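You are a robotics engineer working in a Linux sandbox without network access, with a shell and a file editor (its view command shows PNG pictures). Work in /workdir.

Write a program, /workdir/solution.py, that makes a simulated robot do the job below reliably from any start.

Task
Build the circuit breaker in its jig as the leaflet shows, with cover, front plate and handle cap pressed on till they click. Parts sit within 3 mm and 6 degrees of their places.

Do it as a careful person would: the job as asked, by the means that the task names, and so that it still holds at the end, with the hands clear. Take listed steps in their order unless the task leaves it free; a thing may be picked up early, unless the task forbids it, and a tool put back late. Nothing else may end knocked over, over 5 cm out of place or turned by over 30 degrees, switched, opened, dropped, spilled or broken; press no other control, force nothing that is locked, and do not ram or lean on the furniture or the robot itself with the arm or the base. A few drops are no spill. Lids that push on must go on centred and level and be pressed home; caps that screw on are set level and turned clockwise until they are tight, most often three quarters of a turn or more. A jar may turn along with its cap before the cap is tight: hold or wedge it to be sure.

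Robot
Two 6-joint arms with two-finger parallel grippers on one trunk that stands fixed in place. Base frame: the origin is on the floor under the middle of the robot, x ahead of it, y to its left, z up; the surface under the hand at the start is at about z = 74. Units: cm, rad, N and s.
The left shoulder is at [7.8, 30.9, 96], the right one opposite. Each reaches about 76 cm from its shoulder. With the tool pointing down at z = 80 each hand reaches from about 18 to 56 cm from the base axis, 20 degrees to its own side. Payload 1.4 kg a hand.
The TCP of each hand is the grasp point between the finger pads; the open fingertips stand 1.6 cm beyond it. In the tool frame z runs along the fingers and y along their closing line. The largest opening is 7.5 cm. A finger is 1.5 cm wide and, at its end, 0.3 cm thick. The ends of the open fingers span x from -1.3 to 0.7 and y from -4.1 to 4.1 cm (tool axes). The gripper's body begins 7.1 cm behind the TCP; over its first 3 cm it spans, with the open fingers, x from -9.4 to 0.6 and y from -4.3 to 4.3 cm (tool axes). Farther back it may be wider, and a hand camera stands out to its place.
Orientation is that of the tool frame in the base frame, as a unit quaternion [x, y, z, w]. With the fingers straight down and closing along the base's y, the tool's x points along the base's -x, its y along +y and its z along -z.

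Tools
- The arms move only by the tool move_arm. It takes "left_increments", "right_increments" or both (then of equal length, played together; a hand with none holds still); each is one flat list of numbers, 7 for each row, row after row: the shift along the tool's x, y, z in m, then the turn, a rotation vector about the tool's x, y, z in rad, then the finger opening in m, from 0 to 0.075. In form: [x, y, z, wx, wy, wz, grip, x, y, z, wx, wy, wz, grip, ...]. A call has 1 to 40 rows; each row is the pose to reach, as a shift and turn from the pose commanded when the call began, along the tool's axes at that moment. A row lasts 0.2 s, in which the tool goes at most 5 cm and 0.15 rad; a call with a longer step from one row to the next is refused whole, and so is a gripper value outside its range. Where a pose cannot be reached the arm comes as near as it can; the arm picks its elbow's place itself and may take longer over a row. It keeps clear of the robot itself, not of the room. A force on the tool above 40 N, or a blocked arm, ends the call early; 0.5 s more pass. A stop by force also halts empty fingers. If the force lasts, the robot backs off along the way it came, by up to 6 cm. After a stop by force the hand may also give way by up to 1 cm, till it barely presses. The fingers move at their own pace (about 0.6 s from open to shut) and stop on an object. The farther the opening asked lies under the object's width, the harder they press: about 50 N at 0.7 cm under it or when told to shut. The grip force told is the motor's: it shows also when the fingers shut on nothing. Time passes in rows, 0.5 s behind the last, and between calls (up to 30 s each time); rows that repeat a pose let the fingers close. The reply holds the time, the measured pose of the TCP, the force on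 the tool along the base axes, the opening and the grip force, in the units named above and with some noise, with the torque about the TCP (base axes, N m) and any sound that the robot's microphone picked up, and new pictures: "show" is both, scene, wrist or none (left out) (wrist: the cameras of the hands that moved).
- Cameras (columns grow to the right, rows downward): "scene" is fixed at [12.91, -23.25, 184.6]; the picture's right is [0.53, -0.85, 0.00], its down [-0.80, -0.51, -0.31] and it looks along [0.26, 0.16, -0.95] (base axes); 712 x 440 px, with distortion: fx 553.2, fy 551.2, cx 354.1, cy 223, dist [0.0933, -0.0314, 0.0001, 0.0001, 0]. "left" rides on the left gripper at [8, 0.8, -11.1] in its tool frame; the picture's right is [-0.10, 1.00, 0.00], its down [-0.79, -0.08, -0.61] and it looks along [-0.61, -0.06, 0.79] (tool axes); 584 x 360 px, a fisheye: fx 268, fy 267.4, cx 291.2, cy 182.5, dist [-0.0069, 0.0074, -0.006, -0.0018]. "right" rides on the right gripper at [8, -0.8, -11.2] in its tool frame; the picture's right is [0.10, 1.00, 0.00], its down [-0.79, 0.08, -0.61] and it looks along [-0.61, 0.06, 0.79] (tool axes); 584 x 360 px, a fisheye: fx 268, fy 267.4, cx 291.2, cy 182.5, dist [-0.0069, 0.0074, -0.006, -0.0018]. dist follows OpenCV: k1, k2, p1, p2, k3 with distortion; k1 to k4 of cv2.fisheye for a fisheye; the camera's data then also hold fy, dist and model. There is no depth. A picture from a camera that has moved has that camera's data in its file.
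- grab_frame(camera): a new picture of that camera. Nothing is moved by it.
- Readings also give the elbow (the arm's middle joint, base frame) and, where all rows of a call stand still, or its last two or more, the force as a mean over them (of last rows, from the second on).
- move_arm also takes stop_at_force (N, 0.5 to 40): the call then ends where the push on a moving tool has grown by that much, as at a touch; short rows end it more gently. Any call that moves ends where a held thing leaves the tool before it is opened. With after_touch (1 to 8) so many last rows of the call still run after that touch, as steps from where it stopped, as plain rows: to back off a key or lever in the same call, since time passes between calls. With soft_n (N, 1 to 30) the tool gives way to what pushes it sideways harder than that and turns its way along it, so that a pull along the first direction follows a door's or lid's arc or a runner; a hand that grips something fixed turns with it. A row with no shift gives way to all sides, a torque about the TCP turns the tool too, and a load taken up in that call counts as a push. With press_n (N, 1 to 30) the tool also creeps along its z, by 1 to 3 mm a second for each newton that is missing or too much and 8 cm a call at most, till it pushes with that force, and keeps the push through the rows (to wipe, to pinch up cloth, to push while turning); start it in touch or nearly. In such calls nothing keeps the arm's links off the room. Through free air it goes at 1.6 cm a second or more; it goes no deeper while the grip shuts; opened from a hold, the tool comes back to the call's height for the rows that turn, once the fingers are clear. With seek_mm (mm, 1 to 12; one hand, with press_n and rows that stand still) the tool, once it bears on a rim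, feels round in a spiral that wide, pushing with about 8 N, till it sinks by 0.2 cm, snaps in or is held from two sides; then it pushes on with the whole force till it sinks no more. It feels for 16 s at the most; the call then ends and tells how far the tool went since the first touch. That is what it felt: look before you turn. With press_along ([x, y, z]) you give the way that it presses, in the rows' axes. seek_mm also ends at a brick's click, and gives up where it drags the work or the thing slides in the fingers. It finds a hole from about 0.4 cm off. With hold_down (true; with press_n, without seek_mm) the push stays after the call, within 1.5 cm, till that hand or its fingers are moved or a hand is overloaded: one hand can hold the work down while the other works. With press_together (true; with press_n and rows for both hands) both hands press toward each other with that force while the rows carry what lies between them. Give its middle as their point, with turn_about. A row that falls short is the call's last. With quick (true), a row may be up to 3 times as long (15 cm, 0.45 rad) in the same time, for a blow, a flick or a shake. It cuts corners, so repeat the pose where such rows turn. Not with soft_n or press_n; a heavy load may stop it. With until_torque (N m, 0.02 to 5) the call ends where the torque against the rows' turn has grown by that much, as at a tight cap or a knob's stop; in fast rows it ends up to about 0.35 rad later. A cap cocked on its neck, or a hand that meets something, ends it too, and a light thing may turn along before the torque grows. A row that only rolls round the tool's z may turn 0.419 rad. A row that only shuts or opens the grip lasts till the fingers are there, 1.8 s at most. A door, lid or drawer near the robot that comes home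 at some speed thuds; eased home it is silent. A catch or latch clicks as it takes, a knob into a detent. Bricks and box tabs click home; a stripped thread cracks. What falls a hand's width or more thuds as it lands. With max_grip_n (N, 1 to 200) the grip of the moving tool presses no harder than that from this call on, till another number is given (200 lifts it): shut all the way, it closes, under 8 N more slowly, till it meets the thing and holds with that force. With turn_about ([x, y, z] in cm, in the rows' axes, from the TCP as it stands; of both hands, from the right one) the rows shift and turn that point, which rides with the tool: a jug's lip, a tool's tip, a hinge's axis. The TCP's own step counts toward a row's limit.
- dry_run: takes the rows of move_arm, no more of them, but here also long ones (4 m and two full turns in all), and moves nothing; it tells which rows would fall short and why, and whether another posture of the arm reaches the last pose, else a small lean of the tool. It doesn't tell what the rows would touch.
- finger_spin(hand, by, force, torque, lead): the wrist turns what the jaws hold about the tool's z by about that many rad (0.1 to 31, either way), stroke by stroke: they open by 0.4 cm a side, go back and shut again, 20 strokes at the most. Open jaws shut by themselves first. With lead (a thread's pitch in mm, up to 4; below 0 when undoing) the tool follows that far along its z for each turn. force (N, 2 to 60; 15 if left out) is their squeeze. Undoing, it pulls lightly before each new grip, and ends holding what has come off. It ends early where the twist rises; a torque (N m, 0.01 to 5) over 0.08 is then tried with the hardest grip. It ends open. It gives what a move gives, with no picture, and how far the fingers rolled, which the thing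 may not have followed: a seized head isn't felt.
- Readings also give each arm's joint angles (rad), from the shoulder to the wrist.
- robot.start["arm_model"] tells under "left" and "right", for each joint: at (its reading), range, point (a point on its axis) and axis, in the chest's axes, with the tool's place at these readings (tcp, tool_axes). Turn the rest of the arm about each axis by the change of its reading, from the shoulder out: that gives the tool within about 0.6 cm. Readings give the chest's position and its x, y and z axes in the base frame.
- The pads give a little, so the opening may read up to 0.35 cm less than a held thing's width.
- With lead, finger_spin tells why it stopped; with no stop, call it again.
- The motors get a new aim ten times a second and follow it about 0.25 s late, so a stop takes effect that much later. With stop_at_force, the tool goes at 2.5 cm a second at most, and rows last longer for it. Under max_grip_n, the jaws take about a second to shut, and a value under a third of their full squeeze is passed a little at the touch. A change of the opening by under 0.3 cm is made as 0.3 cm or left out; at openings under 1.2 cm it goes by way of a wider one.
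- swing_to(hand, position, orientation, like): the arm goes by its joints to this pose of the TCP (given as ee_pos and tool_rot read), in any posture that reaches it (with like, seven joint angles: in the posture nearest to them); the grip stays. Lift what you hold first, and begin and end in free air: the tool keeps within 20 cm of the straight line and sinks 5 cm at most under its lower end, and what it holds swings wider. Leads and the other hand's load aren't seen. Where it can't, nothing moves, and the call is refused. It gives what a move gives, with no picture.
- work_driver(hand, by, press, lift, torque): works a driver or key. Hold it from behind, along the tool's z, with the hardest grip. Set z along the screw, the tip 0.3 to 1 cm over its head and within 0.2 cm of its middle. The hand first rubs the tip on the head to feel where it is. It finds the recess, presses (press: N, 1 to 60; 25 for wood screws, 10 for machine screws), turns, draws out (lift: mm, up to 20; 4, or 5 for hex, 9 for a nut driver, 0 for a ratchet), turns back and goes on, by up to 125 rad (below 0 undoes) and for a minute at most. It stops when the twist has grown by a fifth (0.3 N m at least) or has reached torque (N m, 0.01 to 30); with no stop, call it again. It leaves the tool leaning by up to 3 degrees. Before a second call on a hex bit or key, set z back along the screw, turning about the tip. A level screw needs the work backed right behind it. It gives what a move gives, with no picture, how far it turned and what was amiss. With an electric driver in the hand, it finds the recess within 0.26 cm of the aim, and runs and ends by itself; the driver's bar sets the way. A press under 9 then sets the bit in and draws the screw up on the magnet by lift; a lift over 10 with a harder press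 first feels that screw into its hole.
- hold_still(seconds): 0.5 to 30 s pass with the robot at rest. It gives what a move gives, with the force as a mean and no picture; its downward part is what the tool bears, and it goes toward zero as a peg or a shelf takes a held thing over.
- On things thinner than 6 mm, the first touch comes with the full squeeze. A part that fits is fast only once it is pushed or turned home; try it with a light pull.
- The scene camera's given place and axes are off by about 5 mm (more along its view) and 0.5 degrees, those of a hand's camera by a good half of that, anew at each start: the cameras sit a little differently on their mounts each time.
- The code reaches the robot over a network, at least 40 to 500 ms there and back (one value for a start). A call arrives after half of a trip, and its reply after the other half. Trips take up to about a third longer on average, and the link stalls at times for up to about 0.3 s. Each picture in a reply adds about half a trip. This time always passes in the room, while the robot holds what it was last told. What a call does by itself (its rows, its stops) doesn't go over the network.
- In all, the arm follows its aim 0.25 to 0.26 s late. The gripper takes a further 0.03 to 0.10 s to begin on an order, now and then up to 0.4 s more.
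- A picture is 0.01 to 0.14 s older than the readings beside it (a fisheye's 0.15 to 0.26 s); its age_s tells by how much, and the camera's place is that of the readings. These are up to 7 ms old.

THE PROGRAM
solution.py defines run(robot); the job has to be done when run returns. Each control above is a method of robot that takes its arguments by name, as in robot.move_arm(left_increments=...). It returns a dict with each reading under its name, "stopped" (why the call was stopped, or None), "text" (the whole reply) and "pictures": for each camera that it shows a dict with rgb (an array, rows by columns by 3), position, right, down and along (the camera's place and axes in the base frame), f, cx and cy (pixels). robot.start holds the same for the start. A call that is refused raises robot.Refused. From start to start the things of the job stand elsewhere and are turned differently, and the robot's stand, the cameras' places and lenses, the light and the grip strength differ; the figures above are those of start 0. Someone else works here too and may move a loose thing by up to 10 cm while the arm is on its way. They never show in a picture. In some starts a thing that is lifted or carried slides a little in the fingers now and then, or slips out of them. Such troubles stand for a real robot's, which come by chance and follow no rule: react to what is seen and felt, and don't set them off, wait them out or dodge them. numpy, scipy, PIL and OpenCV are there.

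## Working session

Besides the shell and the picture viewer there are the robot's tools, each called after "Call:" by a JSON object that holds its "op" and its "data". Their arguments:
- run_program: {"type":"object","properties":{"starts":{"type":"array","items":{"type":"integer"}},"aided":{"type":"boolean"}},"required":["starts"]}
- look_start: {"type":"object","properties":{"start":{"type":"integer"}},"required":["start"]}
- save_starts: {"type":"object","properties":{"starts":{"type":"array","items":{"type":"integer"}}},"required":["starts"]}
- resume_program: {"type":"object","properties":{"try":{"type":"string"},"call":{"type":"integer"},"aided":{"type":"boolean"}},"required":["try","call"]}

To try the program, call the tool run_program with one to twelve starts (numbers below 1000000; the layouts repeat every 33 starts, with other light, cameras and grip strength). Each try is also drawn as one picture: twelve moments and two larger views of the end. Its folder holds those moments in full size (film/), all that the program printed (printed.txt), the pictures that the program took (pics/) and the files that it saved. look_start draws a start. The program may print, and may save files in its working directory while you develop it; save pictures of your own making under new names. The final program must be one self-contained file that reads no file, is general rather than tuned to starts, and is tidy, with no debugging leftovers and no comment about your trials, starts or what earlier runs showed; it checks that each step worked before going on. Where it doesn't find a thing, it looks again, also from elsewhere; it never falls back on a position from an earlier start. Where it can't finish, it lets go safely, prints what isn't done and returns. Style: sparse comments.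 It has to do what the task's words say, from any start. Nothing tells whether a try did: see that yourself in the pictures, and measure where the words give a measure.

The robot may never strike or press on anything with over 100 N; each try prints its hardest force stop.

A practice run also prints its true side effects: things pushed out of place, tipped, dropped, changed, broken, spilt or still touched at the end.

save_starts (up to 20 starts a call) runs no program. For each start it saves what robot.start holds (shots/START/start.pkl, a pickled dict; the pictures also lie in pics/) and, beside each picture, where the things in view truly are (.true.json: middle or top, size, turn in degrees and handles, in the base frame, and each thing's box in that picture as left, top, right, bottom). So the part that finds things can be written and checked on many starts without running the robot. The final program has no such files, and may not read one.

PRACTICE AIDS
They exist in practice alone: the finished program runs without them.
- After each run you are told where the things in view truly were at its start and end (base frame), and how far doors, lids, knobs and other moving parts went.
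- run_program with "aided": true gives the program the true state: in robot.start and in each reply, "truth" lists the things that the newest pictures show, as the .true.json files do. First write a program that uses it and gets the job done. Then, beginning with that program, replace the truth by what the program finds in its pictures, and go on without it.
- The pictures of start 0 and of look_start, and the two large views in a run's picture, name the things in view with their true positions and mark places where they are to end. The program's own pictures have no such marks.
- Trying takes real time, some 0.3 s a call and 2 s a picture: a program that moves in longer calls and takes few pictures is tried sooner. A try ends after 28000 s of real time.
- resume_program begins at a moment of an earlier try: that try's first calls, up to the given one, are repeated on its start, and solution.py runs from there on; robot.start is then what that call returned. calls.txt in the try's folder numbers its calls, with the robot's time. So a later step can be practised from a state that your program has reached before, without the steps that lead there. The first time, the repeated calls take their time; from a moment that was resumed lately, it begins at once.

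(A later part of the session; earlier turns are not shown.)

```bash
cd /workdir && cat src/l_work.py
```

```text
# ---------------------------------------------------------------- taking and putting down

def stand_off(world, plan):
    arm, tool, relief = plan.arm, plan.thing.place @ plan.grasp, world.relief()
    arm.grip = plan.opening
    top = shifted(tool, EZ * (relief.headroom(arm, tool) + 0.7))
    for back in (3, 1.5, 0):
        way = np.array([shifted(top, -tool[:3, 2] * s) for s in np.linspace(0, back, 4)])
        if arm.room(way).min() > 0 and relief.air(arm, way).min() > 0.5:
            break
    return way[-1]


def grab(world, plan):
    arm, thing = plan.arm, plan.thing
    tool, high = thing.place @ plan.grasp, np.inf
    for allowed in (0.3, 0.35, 0.5, 0.6):
        arm.stroke(tool, world.relief().headroom(arm, tool))
        off = untwist(inv(tool) @ arm.tool)
        say('   at', off[:3], np.degrees(off[3:]), arm.force)
        before, high = high, arm.tool[2, 3] - tool[2, 3]
        down = high < max(0.7, before - 0.25) and norm(arm.learn(0.7, 0.7)) < allowed
        if down or high > max(0.7, before - 0.25):
            break
    if not down:
        raise Trouble('the fingers do not get down round the %s' % thing.kind.name, thing.middle)
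    if plan.grasps is PINCHES:
        arm.lower(shifted(tool, -EZ), 1)
    arm.set_grip(0)
    say('   grip %.2f of %.2f' % (arm.opening, plan.width))
    if not max(plan.width - 0.4, plan.width / 3) < arm.opening < plan.span + 0.3:
        arm.set_grip(plan.opening)
        raise Trouble('the fingers missed the %s' % thing.kind.name, thing.middle)
    world.things.remove(thing)
    arm.held = Held(world, arm, thing, inv(plan.shut @ twist(untwist(inv(tool) @ arm.tool) * (1, 0, 1, 0, 1, 0))))


def fetch(world, plan, wary):
    arm, thing = plan.arm, plan.thing
    near = stand_off(world, plan)
    world.travel(arm, shifted(near, EZ * 2), plan.opening)
    arm.rehearse(near)
    view = arm.picture()
    confirm(world, view, thing)
    if wary and intruder(world, view, (thing.place @ plan.grasp)[:3, 3], 7, thing):
        raise Trouble('something stands next to the %s' % thing.kind.name, thing.middle)
    grab(world, plan)


def hand_over(world, plan):
    """Each hand comes in from its own side; the one that gives keeps still till the other has hold."""
    giver, onward, taker = plan.arm, plan.onward, plan.onward.arm
    offered, away = plan.goal @ inv(giver.held.place), EY * 8 * np.sign(giver.chain.base[1])
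    waiting = shifted(plan.goal @ onward.grasp, EZ * 6 - away)
    world.travel(giver, shifted(offered, away))
    world.drive(taker, waiting, onward.opening)
    giver.slide(offered)
    onward.thing = Thing(BARRIER, giver.tool @ giver.held.place)
    world.things.append(onward.thing)
    try:
        near = stand_off(world, onward)
        taker.slide(near)
        taker.rehearse(near)
        grab(world, onward)
    except Trouble as trouble:
        world.things.remove(onward.thing)
        taker.slide(shifted(taker.tool, EZ * 3))
        taker.slide(waiting)
        raise Trouble(str(trouble))
    giver.held = None
    giver.set_grip(giver.opening + 1.6)
    giver.slide(giver.tool @ pose(EZ * -5), 1.5)
    giver.slide(shifted(giver.tool, away))


def let_go(world, arm, place, host=None):
    """Opens the fingers as wide as there is room for and takes the hand up. Gives the part and the pose that it was let go at."""
    held, relief = arm.held, world.relief()
    arm.relax()
    tool = arm.tool
    least = min(relief.gap(tool, held.width), 0) - 0.05
    spreads = list(itertools.takewhile(lambda s: relief.gap(tool, held.width + s + 0.4) > least, np.arange(0.3, 2, 0.2)))
    world.things.append(Thing(held.kind, place, host, True))
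    arm.held = None
    arm.set_grip(held.width + max(spreads + [0.6]))
    arm.slide(shifted(arm.tool, EZ * (world.relief().headroom(arm, arm.tool) + 1)), 1.2)
    return world.things[-1], tool


def put_down(world, arm, goal, wary):
    held, kind = arm.held, arm.held.kind
    tool = goal @ inv(held.place)
    near = shifted(tool, EZ * (world.relief().headroom(arm, tool) + 2.5))
    world.travel(arm, shifted(near, EZ * 2))
    arm.rehearse(near)
    view = arm.picture()
    held.slid(world, view)
    middle = apply(goal, kind.shape.centre)
    if wary and intruder(world, view, middle, kind.shape.radius + 3):
        raise Trouble('the spot for the %s is not free' % kind.name, middle)
    tool = goal @ inv(held.place)
    if arm.room(tool) < -0.1 or world.relief().gap(tool, held.width) < -0.3:
        tool = shifted(near, -EZ * (apply(near @ held.place, kind.shape.points)[:, 2].min() - TABLE))
    arm.stroke(shifted(tool, -EZ * 0.6), near[2, 3] - tool[2, 3] - 1)
    place, rest = arm.tool @ held.place, kind.rests[rest_of(kind, goal)]
    say('   down', (place - goal)[:3, 3], arm.force)
    if arm.tool[2, 3] > tool[2, 3] + 0.7:
        raise Trouble('the spot for the %s is not free' % kind.name, middle)
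    level = turn(EZ, heading(place @ inv(rest))) @ rest
    let_go(world, arm, shifted(level, (apply(place, kind.balance) - apply(level, kind.balance)) * (1, 1, 0) + EZ * TABLE))


def set_aside(world, arm):
    """Puts what the hand holds on a free spot of the table."""
    kind, relief = arm.held.kind, world.relief()
    rest = kind.rests[rest_of(kind, arm.tool @ arm.held.place)]
    goals = np.array([shifted(turn(EZ, a), spot) @ pose(-apply(rest, kind.shape.centre) * (1, 1, 0)) @ rest
                      for spot in free_spots(world, kind, relief) for a in range(0, 360, 15)])
    tools = goals @ inv(arm.held.place)
    cost = strain(arm, tools, 4) + np.linalg.norm(tools[:, :3, 3] - arm.tool[:3, 3], axis=1) / 30 + DICE.random(len(tools))
    put_down(world, arm, goals[np.argmin(cost + 9 * np.maximum(0.2 - relief.gap(tools, arm.opening + 1.5), 0))], False)


# ---------------------------------------------------------------- fitting a part in

class Doubt:
    """How far a part may truly be from where it is believed to be, narrowed down by where it comes to rest."""

    SPOTS = np.array(list(itertools.product(np.arange(-0.48, 0.5, 0.04), repeat=2)))

    def __init__(self, sight, vague):
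        self.errors = (DICE.standard_t(4, (3000, 3)) * 0.05 + DICE.standard_t(3, (3000, 1)) * 0.1 * sight) * vague
        self.short, self.weights = 0.4 * DICE.random(3000) ** 4, np.ones(3000)

    def passing(self, xy, play, blur):
        off = np.abs(xy[..., None, :] + self.errors[:, :2])
        return 0.9 / (1 + np.exp(np.minimum((off - play) / blur, 30))).prod(-1)

    def aim(self, gates):
        return self.SPOTS[np.argmax(self.passing(self.SPOTS, gates[:, 1:].min(0), 0.03) @ self.weights)]

    def through(self, rest, gates, lowest, highest):
        """Takes in where the part came to rest; gives the chance that it has passed these guides."""
        z, free, held_up = rest[2] + self.errors[:, 2], 1, 0.003
        for level, *play in gates:
            passes = self.passing(rest[:2], play, 0.02)
            held_up, free = held_up + free * (1 - passes) * np.exp(-0.5 * ((z - level) / 0.1) ** 2), free * passes
        down = free * np.exp(-0.5 * ((z - np.clip(z, lowest, highest + self.short)) / 0.1) ** 2)
        self.weights, chance = self.weights * (held_up + down), self.weights @ down
        return chance / self.weights.sum()


def peck(arm, seat, top, levels):
    """Lowers the held part over its seat from level to level, till it is held up. Gives where it has got to."""
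    for k, z in enumerate(levels):
        tool = shifted(seat @ inv(arm.held.place), EZ * z)
        if k:
            arm.lower(tool, levels[k - 1] - z)
        else:
            arm.stroke(tool, top - z)
            arm.learn(0.3)
        off = untwist(inv(seat) @ arm.tool @ arm.held.place)
        say('   peck', off[:3], np.degrees(off[3:]), '%.2f' % z, arm.force, arm.clicked)
        if off[2] > z + 0.5:
            break
    return off[:3]


def feel_in(world, plan):
    """Brings the held part down into its seat, a little aside each time that it comes to rest on a rim."""
    arm, held, kind, relief = plan.arm, plan.arm.held, plan.thing.kind, world.relief()
    seat, doubt, arm.clicked = world.jig.place @ plan.goal, None, False
    top = max(relief.headroom(arm, seat @ inv(held.place)), kind.gates[0, 0] + 0.6)
    near = shifted(seat @ inv(held.place), EZ * (top + 0.3))
    world.travel(arm, shifted(near, EZ * 2))
    arm.rehearse(near)
    for attempt in range(24):
        if attempt % 3 == 1 or not doubt:
            view = arm.picture()
            seen = find_seat(world, view, kind, plan.goal)
            seat = seat @ twist(untwist(inv(seat) @ seen) / 2) if doubt else seen
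            slid = measure_barrier(world, arm, plan.goal, seat) if kind is BARRIER else held.slid(world, view)
            if slid or not doubt:
                doubt = Doubt(view.tool[:3, :3] @ held.sight @ seen[:3, :3], held.vague)
            tool = world.jig.place @ plan.goal @ inv(held.place)
            drop = max(0.1 - relief.gap(tool, held.width + 0.5), 0)
            if drop > kind.drop + 0.3 or arm.room(tool) < -0.1:
                raise Trouble('the %s sits badly in the fingers' % kind.name)
            floor = drop - 0.3 if drop > 0.3 else -0.9
            gates = kind.gates[kind.gates[:, 0] > min(floor + 0.25, kind.gates[0, 0] - 0.01)]
        aim = doubt.aim(gates)
        rest = peck(arm, seat @ pose((*aim, 0)), top, sorted({max(z - 0.9, floor) for z in (*gates[:, 0], 0)}, reverse=True))
        chance = doubt.through(rest + (*aim, 0), gates, -9 if drop else 0, max(drop, 0.3 * kind.clicks))
        say('   aim', aim, 'through %.2f drop %.2f' % (chance, drop))
        if chance > 0.9 or arm.clicked and kind.clicks:
            return
    raise Trouble('the %s does not go in' % kind.name)


def push(world, arm, tool, width, forces):
    """Presses with the fingertips on the top of a part, over where they held it."""
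    opening, back = arm.grip, arm.tool
    arm.set_grip(width - 1.1)
    arm.stroke(shifted(tool, -EZ * (world.relief().gap(tool, arm.grip) + 0.4)), 2.4)
    arm.press(apply(arm.tool, (0.1, 0, 1.6)), forces)
    arm.slide(back, 1.2)
    arm.set_grip(opening)


def insert(world, plan):
    arm, kind = plan.arm, plan.thing.kind
    for again in (True, True, False):
        feel_in(world, plan)
        if kind.clicks and not arm.clicked:
            arm.press(apply(arm.tool @ arm.held.place, kind.shape.centre), FIRM)
        say('   end', untwist(inv(world.jig.place @ plan.goal) @ arm.tool @ arm.held.place)[:3])
        thing, tool = let_go(world, arm, plan.goal, world.jig)
        for _ in range(2):
            if arm.clicked if kind.clicks else sits(world, arm, thing):
                if kind.clicks: shows_seated(world, arm.picture(), thing)
                return
            say('   DOES NOT SIT')
            push(world, arm, tool, plan.width, FIRM if kind.clicks else (8,))
        if arm.clicked and kind.clicks or sits(world, arm, thing):
            break
        if again:
            thing.local, thing.host = thing.place, None
            plan.thing, plan.opening = thing, arm.grip
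            plan.grasp = plan.shut = inv(thing.place) @ tool
            grab(world, plan)
    else:
        world.doubts.append('the %s may not sit right' % kind.name)
    if kind.clicks and not arm.clicked:
        world.doubts.append('the %s was not heard to click' % kind.name)


def empty_hands(world):
    for arm in world.arms:
        if arm.held:
            set_aside(world, arm)


def next_move(world, kind, seat):
    things = [t for t in world.all(kind) if t.host is not world.jig]
    if not things:
        look_everywhere(world)
        raise Trouble('no %s is to be seen' % kind.name)
    for thing in things:
        if not thing.sure:
            examine(world, thing)
    return plan_move(world, things, seat)


def carry_out(world, plan, wary):
    """Does what is left to do of a plan."""
    if not any(arm.held for arm in world.arms):
        fetch(world, plan, wary)
    if plan.onward and plan.arm.held:
        hand_over(world, plan)
    plan = plan.onward or plan
    if plan.drop is None:
        put_down(world, plan.arm, plan.goal, wary)
    else:
        insert(world, plan)


def install(world, kind, seat):
    """Brings a part of this kind to its seat, by way of other spots on the table where need be."""
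    troubles, spot, plan = 0, None, None
    for _ in range(16):
        if world.occupant(kind, seat):
            return
        mark(world, (kind.name, troubles))
        try:
            if spot is not None:
                look_again(world, spot)
                spot = None
            if kind is not BARRIER or not any(arm.held for arm in world.arms):
                plan = None
                empty_hands(world)
                world.solve(1)
                plan = next_move(world, kind, seat)
            say(kind.name, seat[:3, 3], describe(world, plan))
            carry_out(world, plan, troubles < 2)
        except Trouble as trouble:
            say('TROUBLE', trouble)
            troubles, spot = troubles + 1, trouble.spot
            if troubles > 6:
                raise
            if plan:
                plan.shun()
    raise Trouble('the %s cannot be brought to its place' % kind.name)


def clear_away(world):
    for _ in range(4):
        try:
            empty_hands(world)
            for arm in world.arms:
                world.park(arm)
            return
        except Trouble as trouble:
            print('While clearing away:', trouble)


def open_steps(world):
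    return [(kind, seat) for kind in ORDER for seat in kind.seats if not world.all(JIG) or not world.occupant(kind, seat)]


def run(robot):
    world = World(robot)
    try:
        take_stock(world)
        while open_steps(world):
            install(world, *open_steps(world)[0])
    except Trouble as trouble:
        print('Stopped: %s. Not fitted: %s.' % (trouble, ', '.join(kind.name for kind, _ in open_steps(world))))
    clear_away(world)
    if world.doubts:
        print('Not sure: %s.' % '; '.join(world.doubts))
    elif not open_steps(world):
        print('The circuit breaker is built.')
```

```bash
cd /workdir && cat src/a_base.py src/b_shape.py src/c_parts.py
```

```text
import functools
import itertools

import cv2
import numpy as np
from scipy import fft
from scipy.spatial import ConvexHull
from scipy.spatial.transform import Rotation

EX, EY, EZ = np.eye(3)
DOWN = np.diag([-1.0, 1, -1, 1])


# ---------------------------------------------------------------- geometry (cm, rad)

def skew(v):
    return np.array([[0, -v[2], v[1]], [v[2], 0, -v[0]], [-v[1], v[0], 0]])


def rot(v):
    angle = np.sqrt(np.dot(v, v))
    if angle < 1e-12:
        return np.eye(3)
    k = skew(np.asarray(v) / angle)
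    return np.eye(3) + np.sin(angle) * k + (1 - np.cos(angle)) * k @ k


def rotvec(r):
    v = np.stack([r[..., 2, 1] - r[..., 1, 2], r[..., 0, 2] - r[..., 2, 0], r[..., 1, 0] - r[..., 0, 1]], -1) / 2
    s, c = np.linalg.norm(v, axis=-1), (np.trace(r, axis1=-2, axis2=-1) - 1) / 2
    if np.min(c) < -0.99:
        return Rotation.from_matrix(r).as_rotvec()
    return v * (np.arctan2(s, c) / np.maximum(s, 1e-12))[..., None]


def pose(p=(0, 0, 0), r=None):
    t = np.eye(4)
    t[:3, 3] = p
    if r is not None:
        t[:3, :3] = r
    return t


def turn(axis, degrees):
    return pose(r=rot(axis * np.radians(degrees)))


def inv(t):
    back = np.array(t)
    back[..., :3, :3] = np.swapaxes(t[..., :3, :3], -1, -2)
    back[..., :3, 3:] = -back[..., :3, :3] @ t[..., :3, 3:]
    return back


def apply(t, points):
    points = np.asarray(points, float)
    if points.ndim == 1:
        return t[..., :3, :3] @ points + t[..., :3, 3]
    return points @ np.swapaxes(t[..., :3, :3], -1, -2) + t[..., None, :3, 3]


def twist(d):
    return pose(d[:3], rot(d[3:]))


def untwist(t):
    return np.concatenate([t[..., :3, 3], rotvec(t[..., :3, :3])], -1)


def adjoint(t):
    """Carries a twist from the frame t to the frame that t is given in."""
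    r = t[:3, :3]
    return np.block([[r, skew(t[:3, 3]) @ r], [0 * r, r]])


def shifted(t, d):
    moved = np.array(t)
    moved[..., :3, 3] += d
    return moved


def heading(t):
    return np.degrees(np.arctan2(t[1, 0] - t[0, 1], t[0, 0] + t[1, 1]))


def tilt(t):
    return np.degrees(np.arccos(np.clip(t[..., 2, 2], -1, 1)))


def wrap(degrees):
    return (degrees + 180) % 360 - 180


def norm(v):
    return float(np.linalg.norm(v))


class Trouble(Exception):
    """A step that did not work; with a spot, things there may not be as they are believed to be."""

    def __init__(self, text, spot=None):
        super().__init__(text)
        self.spot = spot

# ---------------------------------------------------------------- shapes

PAINT = {  # colour of an upper face and of a side face, with the mat as it is given here
    'mat': ((100, 160, 130), (65, 104, 85)), 'board': ((150, 88, 63), (84, 55, 38)),
    'black': ((62, 59, 60), (27, 26, 26)), 'hole': ((52, 50, 51), (30, 29, 28)),
    'steel': ((218, 210, 213), (108, 116, 108)), 'copper': ((224, 129, 74), (85, 63, 32)),
    'red': ((232, 74, 70), (121, 34, 27)), 'brown': ((155, 97, 70), (97, 56, 30)),
    'cream': ((243, 230, 210), (132, 125, 100)), 'white': ((250, 240, 243), (134, 134, 128)),
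    'orange': ((270, 146, 86), (150, 85, 40)), 'blue': ((105, 143, 222), (19, 66, 124)),
    'navy': ((51, 93, 170), (12, 40, 88)), 'yellow': ((258, 220, 78), (140, 118, 22)),
    'grey': ((165, 162, 165), (78, 83, 91)), 'mirror': ((185, 182, 183), (83, 107, 94)),
    'slate': ((80, 76, 78), (37, 34, 31)), 'brass': ((163, 140, 76), (95, 97, 43)),
    'stack': ((110, 112, 114), (62, 62, 60)), 'paper': ((230, 214, 203), (200, 188, 176)),
    'finger': ((55, 55, 55), (50, 52, 51)),
}
PAINTS = list(PAINT)
TONES = np.array(list(PAINT.values()), np.float32)
FINGER, METALS = PAINTS.index('finger'), [PAINTS.index(paint) for paint in ('steel', 'mirror', 'brass')]


def box(paint, x0, x1, y0, y1, z0, z1):
    return paint, np.array(list(itertools.product((x0, x1), (y0, y1), (z0, z1))), float)


def patch(paint, x0, x1, y0, y1, z):
    return box(paint, x0, x1, y0, y1, z - 0.01, z + 0.01)


def peg(paint, centre, radius, length, axis=2, sides=8):
    a = (np.arange(sides) + 0.5) * 2 * np.pi / sides
    ring = [(radius * np.cos(t), radius * np.sin(t), h) for h in (0, length) for t in a]
    return paint, np.roll(np.array(ring), axis + 1, axis=1) + centre


def mirrored(solids, axis=1):
    return solids + [(paint, v * (1 - 2 * np.eye(3)[axis])) for paint, v in solids]


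def spread(solids, offsets):
    return [(paint, v + o) for o in offsets for paint, v in solids]


class Shape:
    """A thing made of painted convex solids."""

    def __init__(self, solids, step=0.25):
        planes, first, paints, ends, sides, points, base = [], [], [], [], [], [], 0
        for paint, v in solids:
            faces = []
            for eq in ConvexHull(v).equations:
                if not any(np.abs(eq - f).max() < 1e-6 for f in faces):
                    faces.append(eq)
            faces = np.array(faces)
            on = np.abs(v @ faces[:, :3].T + faces[:, 3]) < 1e-6
            size = np.ptp(v, axis=0)
            thin = int(np.argmin(size))
            for i, j in itertools.combinations(range(len(v)), 2):
                shared = np.flatnonzero(on[i] & on[j])
                doubled = size[thin] < 0.05 and min(v[i, thin], v[j, thin]) < v[:, thin].mean()
                if len(shared) == 2 and not doubled and paint != 'finger':
                    ends.append((base + i, base + j))
                    sides.append(shared + len(planes) if size[thin] >= 0.05 else (-1, -1))
            first.append(len(planes))
            planes += list(faces)
            paints += [PAINTS.index(paint)] * len(faces)
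            points.append(v)
            base += len(v)
        self.solids, self.points = points, np.vstack(points)
        self.planes, self.paints, counts = np.array(planes), np.array(paints), np.diff(first + [len(planes)])
        self.groups = [np.array(first)[counts == n, None] + np.arange(n) for n in np.unique(counts)]
        self.lo, self.hi = self.points.min(0), self.points.max(0)
        self.centre, self.radius = (self.lo + self.hi) / 2, norm(self.hi - self.lo) / 2
        marks = []
        for (i, j), faces in zip(ends, sides):
            n = int(norm(self.points[i] - self.points[j]) / step + 0.4)
            marks += [(i, j, *faces, (k + 0.5) / n) for k in range(n)]
        marks = np.array(marks).reshape(-1, 5)
        self.ends, self.sides, self.share = marks[:, :2].astype(int), marks[:, 2:4].astype(int), marks[:, 4:]
        a, b = self.points[self.ends[:, 0]], self.points[self.ends[:, 1]]
        self.marks = a + (b - a) * self.share
        self.tangents = (b - a) / np.linalg.norm(b - a, axis=1, keepdims=True)

    def cast(self, origin, rays):
        """Distance to the first face along each ray (own frame), and that face."""
        gap = self.planes[:, :3] @ origin + self.planes[:, 3]
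        scaled = (-self.planes[:, :3] / np.where(gap == 0, 1e-9, gap)[:, None]).astype(np.float32)
        rays = np.ascontiguousarray(rays.T, np.float32)
        nearest, face = np.full(rays.shape[1], 1e-6, np.float32), np.zeros(rays.shape[1], int)
        for group in self.groups:
            ranked = np.take_along_axis(group, np.argsort(-gap[group], 1), 1)
            count = np.maximum((gap[group] > 0).sum(1, keepdims=True), 1)
            front = np.take_along_axis(ranked, np.minimum(np.arange(count.max()), count - 1), 1).T
            back = np.take_along_axis(ranked, np.maximum(np.arange(count.min(), group.shape[1]), count), 1).T
            entering = (scaled[front.ravel()] @ rays).reshape(*front.shape, -1)  # inverse distances
            enter = entering.min(0)
            enter *= enter > (scaled[back.ravel()] @ rays).reshape(*back.shape, -1).max(0)
            i = np.flatnonzero(enter.max(0) > nearest)
            solid = enter[:, i].argmax(0)
            nearest[i], face[i] = enter[solid, i], front[entering[:, solid, i].argmin(0), solid]
        return 1 / nearest, face


def cast(things, origin, rays):
    """Depth, paint, upward part of the normal and thing met by each ray; the mat where none is met."""
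    n = len(rays)
    depth, paint, which = np.full(n, 1e4), np.zeros(n, int), np.full(n, -1)
    normal = np.tile(EZ, (n, 1))
    for k, (shape, t) in enumerate(things):
        to = apply(t, shape.centre) - origin
        near = np.flatnonzero(to @ to - np.maximum(rays @ to, 0) ** 2 < shape.radius ** 2)
        for part in np.array_split(near, len(near) // 2000 + 1) if len(near) else ():
            d, face = shape.cast(apply(inv(t), origin), rays[part] @ t[:3, :3])
            hit = d < depth[part]
            i, face = part[hit], face[hit]
            depth[i], paint[i], which[i] = d[hit], shape.paints[face], k
            normal[i] = shape.planes[face, :3] @ t[:3, :3].T
    return depth, paint, normal, which


def tone(paint, normal):
    up = np.clip(normal[:, 2:], 0, 1)
    return TONES[paint, 0] * up + TONES[paint, 1] * (1 - up)



# ---------------------------------------------------------------- the kit
# Parts are given as they stand in the breaker: x away from the robot, y to the left, z from their foot.

TABLE, POLE = 74.0, 3.4
SLOTS = (-3.9, -1.3, 1.3, 3.9)
POLES = [(0, k * POLE, 0) for k in (-1, 0, 1)]


def bolt(x, y, z):
    return [peg('steel', (x, y, z), 0.67, 0.08, sides=12), peg('hole', (x, y, z), 0.48, 0.54, sides=6)]


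def lug(inner, outer):
    return [box('steel', inner, outer, -1, 1, 0.35, 3.2), peg('hole', ((inner + outer) / 2, 0, 3.3), 0.29, 0.02, sides=6),
            peg('hole', (outer - 0.01, 0, 1.4), 0.71, 0.02, axis=0, sides=10)]


def jig_solids():
    quarter = bolt(7.9, 7.3, 0.81) + [
        box('steel', 6.79, 9.11, 5.41, 6.12, 0.81, 2.04), box('steel', 8.41, 9.11, 3.89, 5.41, 0.81, 2.04),
        box('black', 0.7, 6.95, 1.6, 1.8, 1.31, 3.62), box('black', 7.03, 7.22, 1.21, 2.19, 1.31, 3.62),
        box('black', 7.22, 8.25, 1.21, 1.4, 1.31, 3.62), box('black', 7.22, 8.25, 2, 2.19, 1.31, 3.62),
        box('black', 2.2, 2.34, 4.62, 4.98, 1.31, 3.62), box('black', 8, 8.25, 2.19, 4.98, 0.81, 1.92)]
    half = [box('black', -8.25, 8.25, 4.98, 5.25, 0.81, 3.62), box('black', -0.7, 0.7, 1.6, 1.8, 1.31, 2.36)]
    for x in (-6.19, -2.83, 3.22, 6.18):
        half += [box('black', x - 0.07, x + 0.07, y0, y1, 1.31, 3.62) for y0, y1 in ((1.24, 2.16), (4.64, 4.98))]
    return (mirrored(mirrored(quarter, 0) + half) + mirrored([box('black', 8, 8.25, -1.21, 1.21, 0.81, 1.92)], 0)
            + spread([patch('board', -5.61, -3.4, -0.81, 0.81, 1.31)], POLES)
            + [box('board', -9.46, 9.46, -8.32, 8.32, 0, 0.81), box('black', -8.24, 8.24, -5.24, 5.24, 0.81, 1.31),
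               box('black', 2.09, 2.31, -4.98, 4.98, 1.31, 1.8)])


def cover_solids():
    half = [box('white', -1.57, 1.57, 4.58, 5.26, 0.85, 3.63), box('white', -1.57, 1.57, 0.8, 2.26, 0.85, 3.63),
            box('grey', -1.57, 1.57, 2.26, 4.58, 2.2, 2.4), box('black', -1.2, 1.2, 0.8, 1.68, 3.63, 5.13)]
    end = [box('white', 1.57, 6.31, -5.26, 5.26, 0.85, 3.63), box('black', 1.2, 1.78, -1.68, 1.68, 3.63, 5.13)]
    vents = [patch('hole', x - 0.12, x + 0.12, -1.09, 1.09, 3.63) for x in (3.8, 4.4, 5, 5.6)]
    tabs = mirrored(mirrored([box('white', 1.35, 2.1, 4.65, 4.9, 0, 0.85)], 0))
    return (mirrored(half) + mirrored(end, 0) + spread(vents, POLES) + tabs
            + [patch('orange', -5.81, -3.31, 1.01, 4.41, 3.63)])


class Kind:
    """What a thing looks like, where it belongs and how it may be held.

    seats: places in the jig. holds: (closing axes, reluctance, bounds of the block that is held).
    gates: (height over the seat at which it meets a guide, play along x, play along y). drop: how far it may slide in
    by itself. host: the part that it goes onto. twins: (axis, angles) of the turns after which it looks much the same.
    """

    def __init__(self, name, solids, marker, count=1, seats=(), holds=(), gates=(), drop=0.0, turns=(0,), host=None,
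                 clicks=False, twins=None, label=None):
        self.name, self.shape, self.marker, self.count = name, Shape(solids), PAINTS.index(marker), count
        self.seats = [pose(s[:3]) @ turn(EZ, s[3] if len(s) > 3 else 0) for s in seats]
        self.holds, self.gates, self.drop, self.host, self.clicks, self.label = holds, np.array(gates), drop, host, clicks, label
        self.turns, middle = [turn(EZ, a) for a in turns], pose(self.shape.centre)
        self.twins = twins and np.array([middle @ turn(twins[0], a) @ inv(middle) for a in twins[1]])
        bounds = np.array([(v.min(0), v.max(0)) for v in self.shape.solids])
        bulk = np.ptp(bounds, axis=1).prod(1)
        self.balance = bulk @ bounds.mean(1) / bulk.sum()
        faces = np.unique(ConvexHull(self.shape.points).equations.round(4), axis=0)
        heights = -faces[:, :3] @ self.balance - faces[:, 3]
        stable = (heights[:, None] * (faces[:, :3] @ faces[:, :3].T) <= heights + 1e-3).all(1)
        self.rests = [np.eye(4)]
        for face in faces[stable & (heights < 1.5 * self.balance[2])]:
            if all(rest[2, :3] @ face[:3] > -0.95 for rest in self.rests):
                axis = np.cross(EZ, face[:3]) if face[2] < 0.999 else EY
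                self.rests.append(pose((0, 0, -face[3]), rot(axis / norm(axis) * np.arccos(-face[2]))))


JIG = Kind('jig', jig_solids(), 'board')
RACK_SOLIDS = [box('navy', -6.5, 6.5, -2.2, 2.2, 0, 0.5)] + mirrored(bolt(5.67, 0, 0.5), 0) + spread(
    mirrored([box('navy', 0.24, 0.55, -1.6, 1.6, 0.5, 2)], 0), [(x, 0, 0) for x in SLOTS])
RACK = Kind('rack', RACK_SOLIDS, 'navy', seats=[(x, 0, 0.5, 90) for x in SLOTS])
FULL_RACK = Kind('rack', RACK_SOLIDS + [box('grey', x - 0.14, x + 0.14, -2.75, 2.75, 0.5, 6.1) for x in SLOTS], 'navy')
CONTACT = Kind('fixed contact', lug(1.27, 2.75) + [
    box('copper', -2.75, 2.75, -1.01, 1.01, 0, 0.35), box('steel', -2.47, -1.85, -0.37, 0.37, 0.35, 0.51)],
    'copper', 3, [(5.16, y, 1.31) for y in (0, POLE, -POLE)],
    [('xy', 0, 1.27, 2.75, -1, 1, 0, 3.2)], [(2.31, 0.6, 0.22), (0.55, 0.1, 0.12)], drop=0.1)
SPLITTER = Kind('splitter pack', mirrored([
    box('red', -1.29, 1.29, 1.29, 1.51, 0, 3.95), box('steel', -1.12, -0.02, 0.65, 1.29, 3.8, 3.9),
    box('stack', -1.12, -0.02, 0.65, 1.29, 0.2, 3.8)]) + [
    box('red', 1.2, 1.29, -1.29, 1.29, 0, 3.75), box('steel', -0.02, 1.26, -1.29, 1.29, 3.8, 3.9),
    box('stack', -0.02, 1.2, -1.29, 1.29, 0.2, 3.8)],
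    'red', 3, [(4.7, y, 1.8) for y in (0, POLE, -POLE)],
    [('y', 0, -1.29, 1.29, -1.51, 1.51, 0, 3.95), ('x', 0.2, -1.29, 1.29, 0.65, 1.51, 0, 3.9),
     ('x', 0.2, -1.29, 1.29, -1.51, -0.65, 0, 3.9)], [(1.82, 0.11, 0.11)], drop=1.15)
TRIP = Kind('trip unit', lug(-0.97, -2.45) + mirrored([box('brown', -0.53, 2.45, 1.3, 1.51, 0, 4.25)]) + [
    box('steel', -0.36, 2.45, -1.3, 1.3, 4.1, 4.25), peg('blue', (1.36, 0, 4.25), 0.53, 0.06, sides=10),
    box('brown', 2.25, 2.45, -1.3, 1.3, 0, 1.15), box('copper', -2.45, -0.1, -1, 1, 0, 0.35),
    box('hole', -0.2, 2.2, -1.3, 1.3, 0.35, 4.1), box('stack', 2.2, 2.3, -0.8, 0.8, 1.15, 4.1)],
    'brown', 3, [(-5.46, y, 1.31) for y in (0, POLE, -POLE)],
    [('y', 0, -0.53, 2.45, -1.51, 1.51, 0, 4.25), ('x', 0.5, -0.53, 2.45, -1.51, 1.51, 0, 4.25),
     ('y', 0.3, -2.45, -0.97, -1, 1, 0, 3.2)], [(2.31, 0.12, 0.11), (0.55, 0.12, 0.12)], drop=1.3)
CROSSBAR = Kind('contact crossbar', spread([
    box('cream', -2.65, -0.67, -1.08, 1.08, 0, 2.5), patch('copper', -2.36, -0.67, -0.34, 0.34, 2.5),
    box('copper', -0.67, 2.64, -0.4, 0.4, 0.45, 1.17)], POLES) + [box('cream', -2.27, -1.05, -4.88, 4.88, 0.1, 1.32)],
    'cream', 1, [(1.66, 0, 2.28)], [('xy', 0, -2.65, -0.67, y - 1.08, y + 1.08, 0, 2.5) for _, y, _ in POLES],
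    [(3, 0.38, 0.2), (1.24, 0.1, 0.1)], drop=0.4)
TOGGLE = Kind('toggle mechanism', mirrored([
    box('mirror', -2.14, -0.4, 1.21, 1.48, 0, 4.55), box('mirror', 0.96, 2.14, 1.21, 1.48, 0, 4.55),
    box('mirror', -0.4, 0.96, 1.21, 1.48, 2.3, 4.55), box('hole', -1.7, 1.82, 0.41, 1.21, 3.8, 4.54)]) + [
    box('mirror', 0, 0.52, -0.39, 0.39, 4.55, 7.45), box('steel', -2.07, 2.04, -0.4, 0.4, 4.25, 4.56),
    box('brass', -2.04, -1.74, -1.21, 1.21, 4, 4.3), box('brass', 1.8, 2.1, -1.21, 1.21, 4, 4.3)],
    'hole', 1, [(-0.28, 0, 1.31)], [('y', 0, -2.14, 2.14, -1.48, 1.48, 2.3, 4.55), ('xy', 1, 0, 0.52, -0.39, 0.39, 4.55, 7.45)],
    [(4.25, 0.55, 0.5), (3.47, 1, 0.13), (2.3, 0.1, 0.11)], drop=0.4, twins=(EZ, (0, 180)))
COVER = Kind('cover', cover_solids(), 'orange', 1, [(0, 0, 2.77)], [('xy', 0, -1.78, 1.78, -1.68, 1.68, 3.63, 5.13)],
             [(2.1, 0.12, 0.15), (0.9, 0.1, 0.1)], clicks=True)
TERMINALS = [peg('brass', (x, y, 2.15), 0.22, 0.03, sides=6) for x in (-1.02, 1.02) for y in (-0.6, 0, 0.6)]
ALARM, SHUNT = (
    Kind(name, [box(paint, -1.5, 1.5, -1.1, 1.1, 0, 2.15)] + TERMINALS, paint, 1, [(0, y, 5.17)],
         [('xy', 0, -1.5, 1.5, -1.1, 1.1, 0, 2.15)], [(1.23, 0.09, 0.09)], drop=0.6, host=COVER, twins=(EZ, (0, 180)), label=label)
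    for name, paint, y, label in (('alarm switch', 'yellow', 3.42, ('AL', 1.15)), ('shunt release', 'blue', -3.42, ('SHT', 1.5))))
PLATE = Kind('front plate', mirrored([
    box('slate', -2.7, 2.7, 1.8, 5.03, 1.17, 1.37), box('slate', -2.7, 2.7, 4.83, 5.03, 0, 1.17)]) + mirrored([
    box('slate', 2.5, 2.7, -4.83, 4.83, 0, 1.17), box('slate', 1.88, 2.7, -1.8, 1.8, 1.17, 1.37)], 0) + [
    patch('orange', -2.68, -2.07, -4.9, 4.9, 1.37)],
    'orange', 1, [(0, 0, 6.4)], [('x', 0, -2.7, 2.7, -5.03, 5.03, 0, 1.37)], [(0.95, 0.5, 0.25), (0.4, 0.1, 0.1)],
    host=COVER, clicks=True)
CAP = Kind('handle cap', [box('red', -0.65, 0.65, -1.09, 1.09, 0, 2.18)], 'red', 1, [(-0.02, 0, 7.9)],
           [('xy', 0, -0.65, 0.65, -1.09, 1.09, 0, 2.18)], [(0.86, 0.08, 0.08)], turns=(0, 180), host=TOGGLE, clicks=True,
           twins=(EX, (0, 90, 180, 270)))
BARRIER = Kind('phase barrier', [box('grey', -2.75, -1.96, -0.25, 0.25, 0, 5.6), box('grey', -1.96, 2.75, -0.14, 0.14, 0, 5.6)],
               'grey', 4, [(10.03, -1.7, 1.31), (10.03, 1.7, 1.31), (-10.03, 1.7, 1.31, 180), (-10.03, -1.7, 1.31, 180)],
               [('y', 0, -1.96, 2.75, -0.14, 0.14, 0, 5.6)], [(2.31, 0.12, 0.08)])
LEAFLET = Kind('leaflet', [('paper', apply(turn(EY, -60), box('paper', 0, 29.7, -21, 21, -0.3, 0)[1]))], 'paper')
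STAND = Shape([box('paper', x, 19, -21, 21, 0, min(1.73 * x + 1, 26)) for x in np.arange(0, 15, 0.5)], step=99)
ORDER = [CONTACT, SPLITTER, TRIP, CROSSBAR, TOGGLE, COVER, ALARM, SHUNT, PLATE, CAP, BARRIER]


SECTIONS = np.array([(-6.1, 0.48, -6.92, 0.34, 2.48), (-4.73, 0.51, -5.78, 0.26, 2.44),  # z, both x, both y of a finger
                     (-0.61, 0.59, -2.34, 0.02, 0.66), (1.63, 0.63, -0.47, 0, 0.31)])


def finger_at(z):
    return [np.interp(z, SECTIONS[:, 0], column) for column in SECTIONS.T[1:]]


def finger_solids(opening, paint):
    rings = [[(x, opening / 2 + y, s[0]) for x in s[1:3] for y in s[3:]] for s in SECTIONS]
    return mirrored([(paint, np.array(a + b)) for a, b in zip(rings, rings[1:])])


PALM = [box('finger', -9.4, 0.8, -5, 5, -10, -6.1), box('finger', -7.6, -1.2, -3.2, 3.2, -26, -10)]
```

```bash
cd /workdir && cat src/d_view.py src/f_arm.py
```

```text
# ---------------------------------------------------------------- pictures

class View:
    """A picture with the place of its camera (columns: right, down, along)."""

    def __init__(self, picture):
        self.focal = np.array([picture['f'], picture['fy']], float)
        self.middle = np.array([picture['cx'], picture['cy']], float)
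        self.dist, self.fisheye = np.array(picture['dist'], float), picture['model'] == 'fisheye'
        axes = np.array([picture['right'], picture['down'], picture['along']], float).T
        self.told = pose(picture['position'], Rotation.from_matrix(axes).as_matrix())
        self.place = self.told
        rgb = picture['rgb'].astype(np.float32)
        r, g, b = rgb[::3, ::3].reshape(-1, 3).T
        mat = (g > 1.2 * r) & (g > 1.05 * b) & (g > 50)
        gain = TONES[0, 0] / np.percentile(np.c_[r, g, b][mat], 60, axis=0) if mat.sum() > 200 else 1
        self.rgb = cv2.GaussianBlur((rgb * gain).astype(np.float32), (0, 0), 0.6)

    def bend(self, r):
        k = self.dist
        if self.fisheye:
            return r * (1 + r ** 2 * (k[0] + r ** 2 * (k[1] + r ** 2 * (k[2] + r ** 2 * k[3]))))
        r = np.tan(np.minimum(r, 0.95))
        return r * (1 + r ** 2 * (k[0] + r ** 2 * (k[1] + r ** 2 * k[4])))

    def lens(self, p):
        side = np.maximum(np.hypot(p[:, 0], p[:, 1]), 1e-9)
        angle = np.minimum(np.arctan2(side, p[:, 2]), 1.45)
        return p[:, :2] * (self.bend(angle) / side)[:, None] * self.focal + self.middle

    def pixels(self, points):
        return self.lens(apply(inv(self.place), np.reshape(points, (-1, 3))))

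    def rays(self, uv):
        d = (np.reshape(uv, (-1, 2)) - self.middle) / self.focal
        r = np.maximum(np.hypot(d[:, 0], d[:, 1]), 1e-9)
        angles = np.linspace(0, 1.45 if self.fisheye else 0.95, 600)
        a = np.interp(r, self.bend(angles), angles)
        return np.c_[d * (np.sin(a) / r)[:, None], np.cos(a)] @ self.place[:3, :3].T

    def inside(self, uv, margin=4):
        h, w = self.rgb.shape[:2]
        ok = (uv > margin).all(-1) & (uv[..., 0] < w - 1 - margin) & (uv[..., 1] < h - 1 - margin)
        return ok & (np.linalg.norm(uv - self.middle, axis=-1) < 282 - margin) if self.fisheye else ok

    def sample(self, uv, image=None):
        uv = uv.astype(np.float32)
        image = self.rgb if image is None else image
        return cv2.remap(image, uv[..., 0], uv[..., 1], cv2.INTER_LINEAR, borderMode=cv2.BORDER_REPLICATE)


class Outline:
    """The edges of one of the things that a view should show, and the change of colour across them."""

    def __init__(self, view, things, k):
        shape, t = things[k]
        self.view, eye = view, view.place[:3, 3]
        facing = np.r_[shape.planes[:, :3] @ apply(inv(t), eye) + shape.planes[:, 3] > 0, True]
        i = np.flatnonzero(facing[shape.sides].any(1))
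        points = apply(t, shape.marks[i])
        uv = view.pixels(points)
        along = (view.pixels(points + shape.tangents[i] @ t[:3, :3].T * 0.01) - uv) * 100
        length = np.linalg.norm(along, axis=1)
        far = np.linalg.norm(points - eye, axis=1)
        scale = view.focal[0] / far
        ok = view.inside(uv) & (length > 0.3 * scale)
        i, uv, far, length, along = i[ok], uv[ok], far[ok], length[ok], along[ok]
        across = along[:, ::-1] * (1, -1) / length[:, None]
        ok = cast(things, eye, view.rays(uv))[0] > far - 0.06
        i, uv, far, length, across = i[ok], uv[ok], far[ok], length[ok], across[ok]
        met = [cast(things, eye, view.rays(uv + across * s)) for s in (-1.3, 1.3, -3.5, 3.5)]
        change = tone(*met[1][1:3]) - tone(*met[0][1:3])
        contrast = np.linalg.norm(change, axis=1)
        shiny = np.isin(met[0][1], METALS) | np.isin(met[1][1], METALS) | (met[0][1] == met[1][1])
        shiny &= far < 16  # near the hand, its shadow and its mirror image may turn a contrast round
        ok = (contrast > 30) & ((met[0][3] == k) | (met[1][3] == k))
        for depth, paint, _, _ in met:
            ok &= (paint != FINGER) | (depth > far)
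        self.index, self.across, self.shiny = i[ok], across[ok], shiny[ok]
        self.marks, self.contrast = shape.marks[self.index], contrast[ok]
        self.change = change[ok] / contrast[ok, None]
        self.weight = np.minimum(length[ok] / 12, 1)

    def measure(self, t, reach):
        """Offsets of the seen edges in pixels, their weights, and how they vary with a twist of the thing."""
        view, n = self.view, self.across
        if not len(n):
            return np.zeros(0), np.zeros(0), np.zeros((0, 6))
        local = inv(view.place) @ t
        p = apply(local, self.marks)
        uv = view.lens(p)
        s = np.arange(-reach - 1.5, reach + 1.6, 0.5)
        line = uv[:, None] + n[:, None] * s[:, None]
        along = n[:, None, ::-1] * (1.2, -1.2)
        profile = (view.sample(line) + view.sample(line + along) + view.sample(line - along)) / 3
        slope = profile[:, 4:] - profile[:, :-4]
        match, strength = (slope * self.change[:, None]).sum(2), np.linalg.norm(slope, axis=2) + 1e-6
        match = np.maximum(match * np.clip(match / strength, 0, 1) ** 2, 0.7 * strength * self.shiny[:, None])
        mid, s = match[:, 1:-1], s[3:-3]
        peak = (mid >= match[:, :-2]) & (mid > match[:, 2:])
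        fit = np.minimum(mid / self.contrast[:, None], 0.55) * np.exp(-0.5 * (s / reach) ** 2) * peak
        j, each = fit.argmax(1), np.arange(len(n))
        a, b, c = match[each, j], match[each, j + 1], match[each, j + 2]
        offset = s[j] + 0.25 * (a - c) / np.minimum(a - 2 * b + c, -1e-6)
        found = (fit[each, j] > 0.08) & (b > 9)
        weight = found * self.weight * np.clip(b / 35, 0, 1) ** 2
        grad = np.stack([((view.lens(p + local[:3, k] * 0.01) - uv) * n).sum(1) * 100 for k in range(3)], 1)
        return np.where(found, offset, 0), weight, np.c_[grad, np.cross(self.marks, grad)]


class Fit:
    """Where the edges put things[k]; spread says how far it may be from where it is given, in the axes of frame."""

    def __init__(self, view, things, k, spread, reaches, frame=None, guess=None):
        things, (shape, prior) = list(things), things[k]
        frame = pose(prior[:3, 3]) if frame is None else frame
        stiff = adjoint(inv(frame) @ prior) / np.array(spread)[:, None]
        stiff, t = stiff.T @ stiff, prior if guess is None else guess
        for n, reach in enumerate(reaches):
            if n % 2 == 0:
                things[k] = shape, t
                outline = Outline(view, things, k)
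            offset, weight, slope = outline.measure(t, reach)
            step, away = np.zeros(6), untwist(inv(prior) @ t)
            for tolerance in (0.6, 0.6, 0.3, 0.3, 0.3, 0.3):
                w = weight / (1 + ((offset - slope @ step) / (reach * tolerance)) ** 2) ** 2 / (reach * 0.3) ** 2
                info = slope.T @ (w[:, None] * slope)
                step = np.linalg.solve(info + stiff, slope.T @ (w * offset) - stiff @ away)
            t = t @ twist(step)
        offset = offset - slope @ step
        self.place, self.info, self.pull = t, info, slope.T @ (w * offset)
        self.seen, self.focus = outline.weight.sum(), (w @ outline.marks + 1e-6 * shape.centre) / (w.sum() + 1e-6)
        self.score = ((np.abs(offset) < 1) * (weight > 0)) @ outline.weight / max(self.seen, 8)


def hues(rgb):
    r, g, b = np.moveaxis(np.maximum(rgb, 0) + 12, -1, 0)
    return np.stack([(r - g) / (r + g + b) * 0.7, (2 * b - r - g) / (r + g + b) * 0.4, np.log(r + g + b)], -1)


HUES = hues(TONES)


def misfit(seen, paint, side):
    hue = HUES[paint, side]
    strength = norm(hue[:2])
    u, v = hue[:2] / max(strength, 1e-6) if strength else (1, 0)
    white = np.array([(u, v, 0), (-v, u, 0), (0, 0, 1)]).T / (0.022 + 0.2 * strength, 0.022 + 0.06 * strength, 0.3)
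    return np.log1p(np.minimum((((seen - hue) @ white) ** 2).sum(-1), 30) / 2)


def search(view, shape, poses, reach, hidden=(), cells=22):
    """Slides the shape's likeness over the picture. Gives (share explained, pose) for each pose, best first."""
    eye, centre = view.place[:3, 3], apply(poses[0], shape.centre)
    far = norm(centre - eye)
    ahead = (centre - eye) / far
    right = np.cross(ahead, view.place[:3, 1])
    right /= norm(right)
    axes = np.array([right, np.cross(ahead, right), ahead])
    cell = max(shape.radius / cells, far / view.focal[0])
    half, slack = int(shape.radius / cell) + 4, int(reach / cell) + 1
    u, v = np.meshgrid(*[np.arange(-half - slack, half + slack + 1) * cell] * 2)
    rays = np.stack([u, v, np.full_like(u, far)], -1) @ axes
    rays /= np.linalg.norm(rays, axis=2, keepdims=True)
    uv = view.pixels(eye + rays).reshape(*u.shape, 2)
    seen = hues(view.sample(uv))
    valid = view.inside(uv) & (cast(hidden, eye, rays.reshape(-1, 3))[0] > far).reshape(u.shape)
    as_mat = np.minimum(misfit(seen, 0, 0), misfit(seen, 0, 1))
    other = np.minimum(as_mat, 1.6)
    gains, found, size, padded = {}, [], 2 * half + 1, [fft.next_fast_len(len(u), True)] * 2
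    middle = rays[slack:-slack, slack:-slack].reshape(-1, 3)
    for t in poses:
        _, paint, normal, which = cast([(shape, t)], eye, middle)
        code = np.where(which == 0, paint * 2 + (normal[:, 2] < 0.5), -2).reshape(size, size)
        body = (code >= 0).astype(np.uint8)
        code[cv2.dilate(body, np.ones((5, 5), np.uint8)) > body] = -1
        codes = np.unique(code[code > -2])
        for c in set(codes) - set(gains):
            gain = other - misfit(seen, c // 2, c % 2) if c >= 0 else 0.4 - other / 2
            gains[c] = fft.rfft2((gain * valid).astype(np.float32), padded)
        masks = fft.rfft2((code == codes[:, None, None]).astype(np.float32), padded).conj()
        total = fft.irfft2(sum(gains[c] * mask for c, mask in zip(codes, masks)), padded)[:2 * slack + 1, :2 * slack + 1]
        row, col = np.unravel_index(total.argmax(), total.shape)
        ray = rays[row + half, col + half]
        swing = pose(eye) @ pose(r=rot(np.cross(ahead, ray))) @ pose(-eye)
        found.append((total[row, col] / max(body.sum(), 1), swing @ t))
    return sorted(found, key=lambda f: -f[0])



# ---------------------------------------------------------------- an arm

SLIDING = np.array([5, 12, 4, 5, 5, 6]) / 1000  # how far a moving joint trails its command
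DOWNWARD = np.array([-1, 1, 1, -1, -1, -1])  # the way that each joint turns at the end of a downward stroke
LEAD, RUN_UP = SLIDING * DOWNWARD, np.array([25, 25, 30, 40, 25, 25]) / 1000 * DOWNWARD
STIFFNESS = np.array([80, 80, 80, 10, 10, 10])  # N m a rad
OPEN, FIRM = 7.5, (20, 29, 36)


class Arm:
    """One arm. Its errors: joint offsets (6), sag (4), place of its base (6) and of its camera (6)."""

    def __init__(self, robot, side):
        self.robot, self.side, self.chain = robot, side, Chain(robot.start, side)
        self.errors, self.grip, self.held, self.clicked = np.zeros(22), OPEN, None, False
        self.note(robot.start)
        self.command = self.reading
        self.told_mount = self.mount = inv(self.reading) @ View(robot.start['pictures'][side]).told

    def note(self, reply):
        self.reading = pose(reply[self.side + '_ee_pos'], Rotation.from_quat(reply[self.side + '_tool_rot']).as_matrix())
        self.q, self.opening = self.chain.inverse(self.reading), reply[self.side + '_opening']
        self.force = np.array(reply[self.side + '_wrist_force'])

    def stand(self, errors):
        return pose(self.chain.base) @ twist(errors[10:16]) @ pose(-self.chain.base)

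    def true(self, q, errors=None, loads=None):
        errors = self.errors if errors is None else errors
        loads = self.chain.loads(q) if loads is None else loads
        return self.stand(errors) @ self.chain.forward(q + errors[:6] + loads * np.r_[0, errors[6:10], 0])

    def aim(self, t):
        """The joint readings at which the tool truly is at t."""
        q = bent = self.chain.inverse(inv(self.stand(self.errors)) @ t) - self.errors[:6]
        for _ in range(2):
            q = bent - self.chain.loads(q) * np.r_[0, self.errors[6:10], 0]
        return q

    def room(self, t):
        return self.chain.room(self.aim(t))

    @property
    def tool(self):
        return self.true(self.q)

    @property
    def eye(self):
        return twist(self.errors[16:]) @ self.mount

    def picture(self):
        view = View(self.robot.grab_frame(camera=self.side)['pictures'][self.side])
        view.arm, view.opening, view.held, view.beside = self, self.opening, self.held, []
        view.q = self.chain.inverse(view.told @ inv(self.told_mount))
        self.locate(view)
        return view

    def locate(self, view):
        view.tool = self.true(view.q)
        view.place = view.tool @ self.eye

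    def play(self, path, grip=None):
        """Commands these joint angles, one a row."""
        self.grip = self.grip if grip is None else float(np.clip(grip, 0, OPEN))
        path = np.vstack([self.chain.inverse(self.command), self.chain.within(path)])
        pieces = (self.lengths(path) / 4.3).astype(int) + 1
        poses = self.chain.forward(np.vstack([np.linspace(a, b, n + 1)[1:] for a, b, n in zip(path, path[1:], pieces)]))
        for part in np.array_split(poses, (len(poses) + 39) // 40):
            rows = np.c_[untwist(inv(self.command) @ part), np.full(len(part), self.grip)] / (100, 100, 100, 1, 1, 1, 100)
            try:
                reply = self.robot.move_arm(**{self.side + '_increments': rows.ravel().tolist()})
            except self.robot.Refused as refusal:
                raise Trouble('a move was refused: %s' % refusal)
            self.note(reply)
            self.command, self.clicked = part[-1], self.clicked or any(s in str(reply.get('heard')) for s in ('snap', 'click'))
            if 'heard' in reply or reply['stopped']:
                say('   HEARD', reply.get('heard'), reply['stopped'])
            if reply['stopped'] or 'out of reach' in reply['text']:
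                self.command = self.reading
                break
        if self.held and (self.opening < self.held.width / 2 or 'left the tool' in str(reply['stopped'])):
            kind, self.held = self.held.kind, None
            raise Trouble('the %s slipped out of the fingers' % kind.name, self.tool[:3, 3])

    def follow(self, path, speed, grip=None):
        """Runs along a path of joint readings, leading each joint by its friction."""
        lead, last, rows = np.zeros(6), self.q, []
        for q in self.timed(path, speed):
            moving = np.abs(q - last) > 0.0015
            lead, last = np.where(moving, np.sign(q - last) * SLIDING, lead), np.where(moving, q, last)
            rows.append(q + lead)
        self.play(np.array(rows + rows[-1:]), grip)

    def lengths(self, path):
        t = self.chain.forward(path)
        steps = untwist(inv(t[:-1]) @ t[1:])
        return np.maximum(np.linalg.norm(steps[:, :3], axis=1), np.linalg.norm(steps[:, 3:], axis=1) * 30)

    def timed(self, path, speed):
        """Rows along a finely given path, easing in and out; speed in cm a row."""
        along = np.r_[0, np.cumsum(self.lengths(path) + 1e-9)]
        count = int(along[-1] / speed) + 1
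        pace = np.r_[0.3, 0.65, np.ones(count - 1), 0.65, 0.3] if count > 1 else np.ones(1)
        marks = np.cumsum(pace) / pace.sum() * along[-1]
        return np.stack([np.interp(marks, along, joint) for joint in path.T], 1)

    def line(self, a, b):
        shift, swing = b[:3, 3] - a[:3, 3], rotvec(b[:3, :3] @ a[:3, :3].T)
        shares = np.linspace(0, 1, int(norm(shift) + 20 * norm(swing)) + 2)
        return self.aim(np.array([pose(a[:3, 3] + s * shift, rot(s * swing) @ a[:3, :3]) for s in shares]))

    def slide(self, t, speed=2.0):
        self.follow(self.line(self.tool, t), speed)

    def descent(self, t, length):
        return self.aim(np.array([shifted(t, EZ * h) for h in np.r_[np.linspace(length, 0, int(length / 0.4) + 2), 0]]))

    def stroke(self, t, length):
        """Comes down to a pose from that far above it, each joint from the same side every time."""
        down = self.descent(t, length)
        up = self.line(self.tool, shifted(self.tool, EZ * max(t[2, 3] + length - self.tool[2, 3], 0)))
        way = self.timed(np.vstack([up, np.linspace(up[-1], down[0] - RUN_UP, 20)]), 1.8)
        self.play(np.vstack([way, down[0] - np.outer((1, 0.65, 0.3), RUN_UP), down]) + LEAD)

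    def lower(self, t, length):
        self.play(self.descent(t, length)[1:] + LEAD)

    def learn(self, across, down=0.0):
        """Takes shares of how far the last stroke has missed as an error in what is believed to be commanded."""
        meant = self.chain.forward(self.chain.inverse(self.command) - LEAD)
        miss = np.clip(self.reading[:3, 3] - meant[:3, 3], (-1.2, -1.2, -0.45), 1.2)
        self.command = shifted(self.command, miss * (across, across, down))
        self.command = self.command @ pose(r=rot(untwist(inv(meant) @ self.reading)[3:] * down / 4))
        return miss

    def rehearse(self, t):
        for _ in range(2):
            self.stroke(t, 1.2)
            miss = self.learn(0.7, 0.9)
            say('   rehearsed', miss)
            if norm(miss[:2]) < 0.35:
                break

    def press(self, point, forces):
        """Pushes straight down at a point, harder each time till it clicks: each joint's spring is loaded with its share."""
        q = self.q + self.errors[:6]
        pivots = np.vstack([self.chain.base, self.chain.joints(q)])[[0, 1, 2, 3, 4, 4]]
        levers = (self.chain.axes(q) * np.cross(apply(inv(self.stand(self.errors)), point) - pivots, -EZ)).sum(1) / 100
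        start, load, gain = self.q + LEAD, 3, 1
        for force in forces:
            self.play(start + np.outer(np.r_[np.linspace(load, force * gain, 7), [force * gain] * 3], levers / STIFFNESS))
            say('   pressed', force, self.force, self.clicked)
            if self.clicked:
                break
            load, gain = force * gain, np.clip(gain * force / max(norm(self.force), 1), 0.7, 1.3)
        self.relax()

    def relax(self):
        path = np.array([self.chain.inverse(self.command), self.q])
        self.play(np.linspace(*path, int(self.lengths(path)[0] / 2.5) + 2)[1:])

        self.play(np.tile(self.chain.inverse(self.command), (2, 1)), opening)
```

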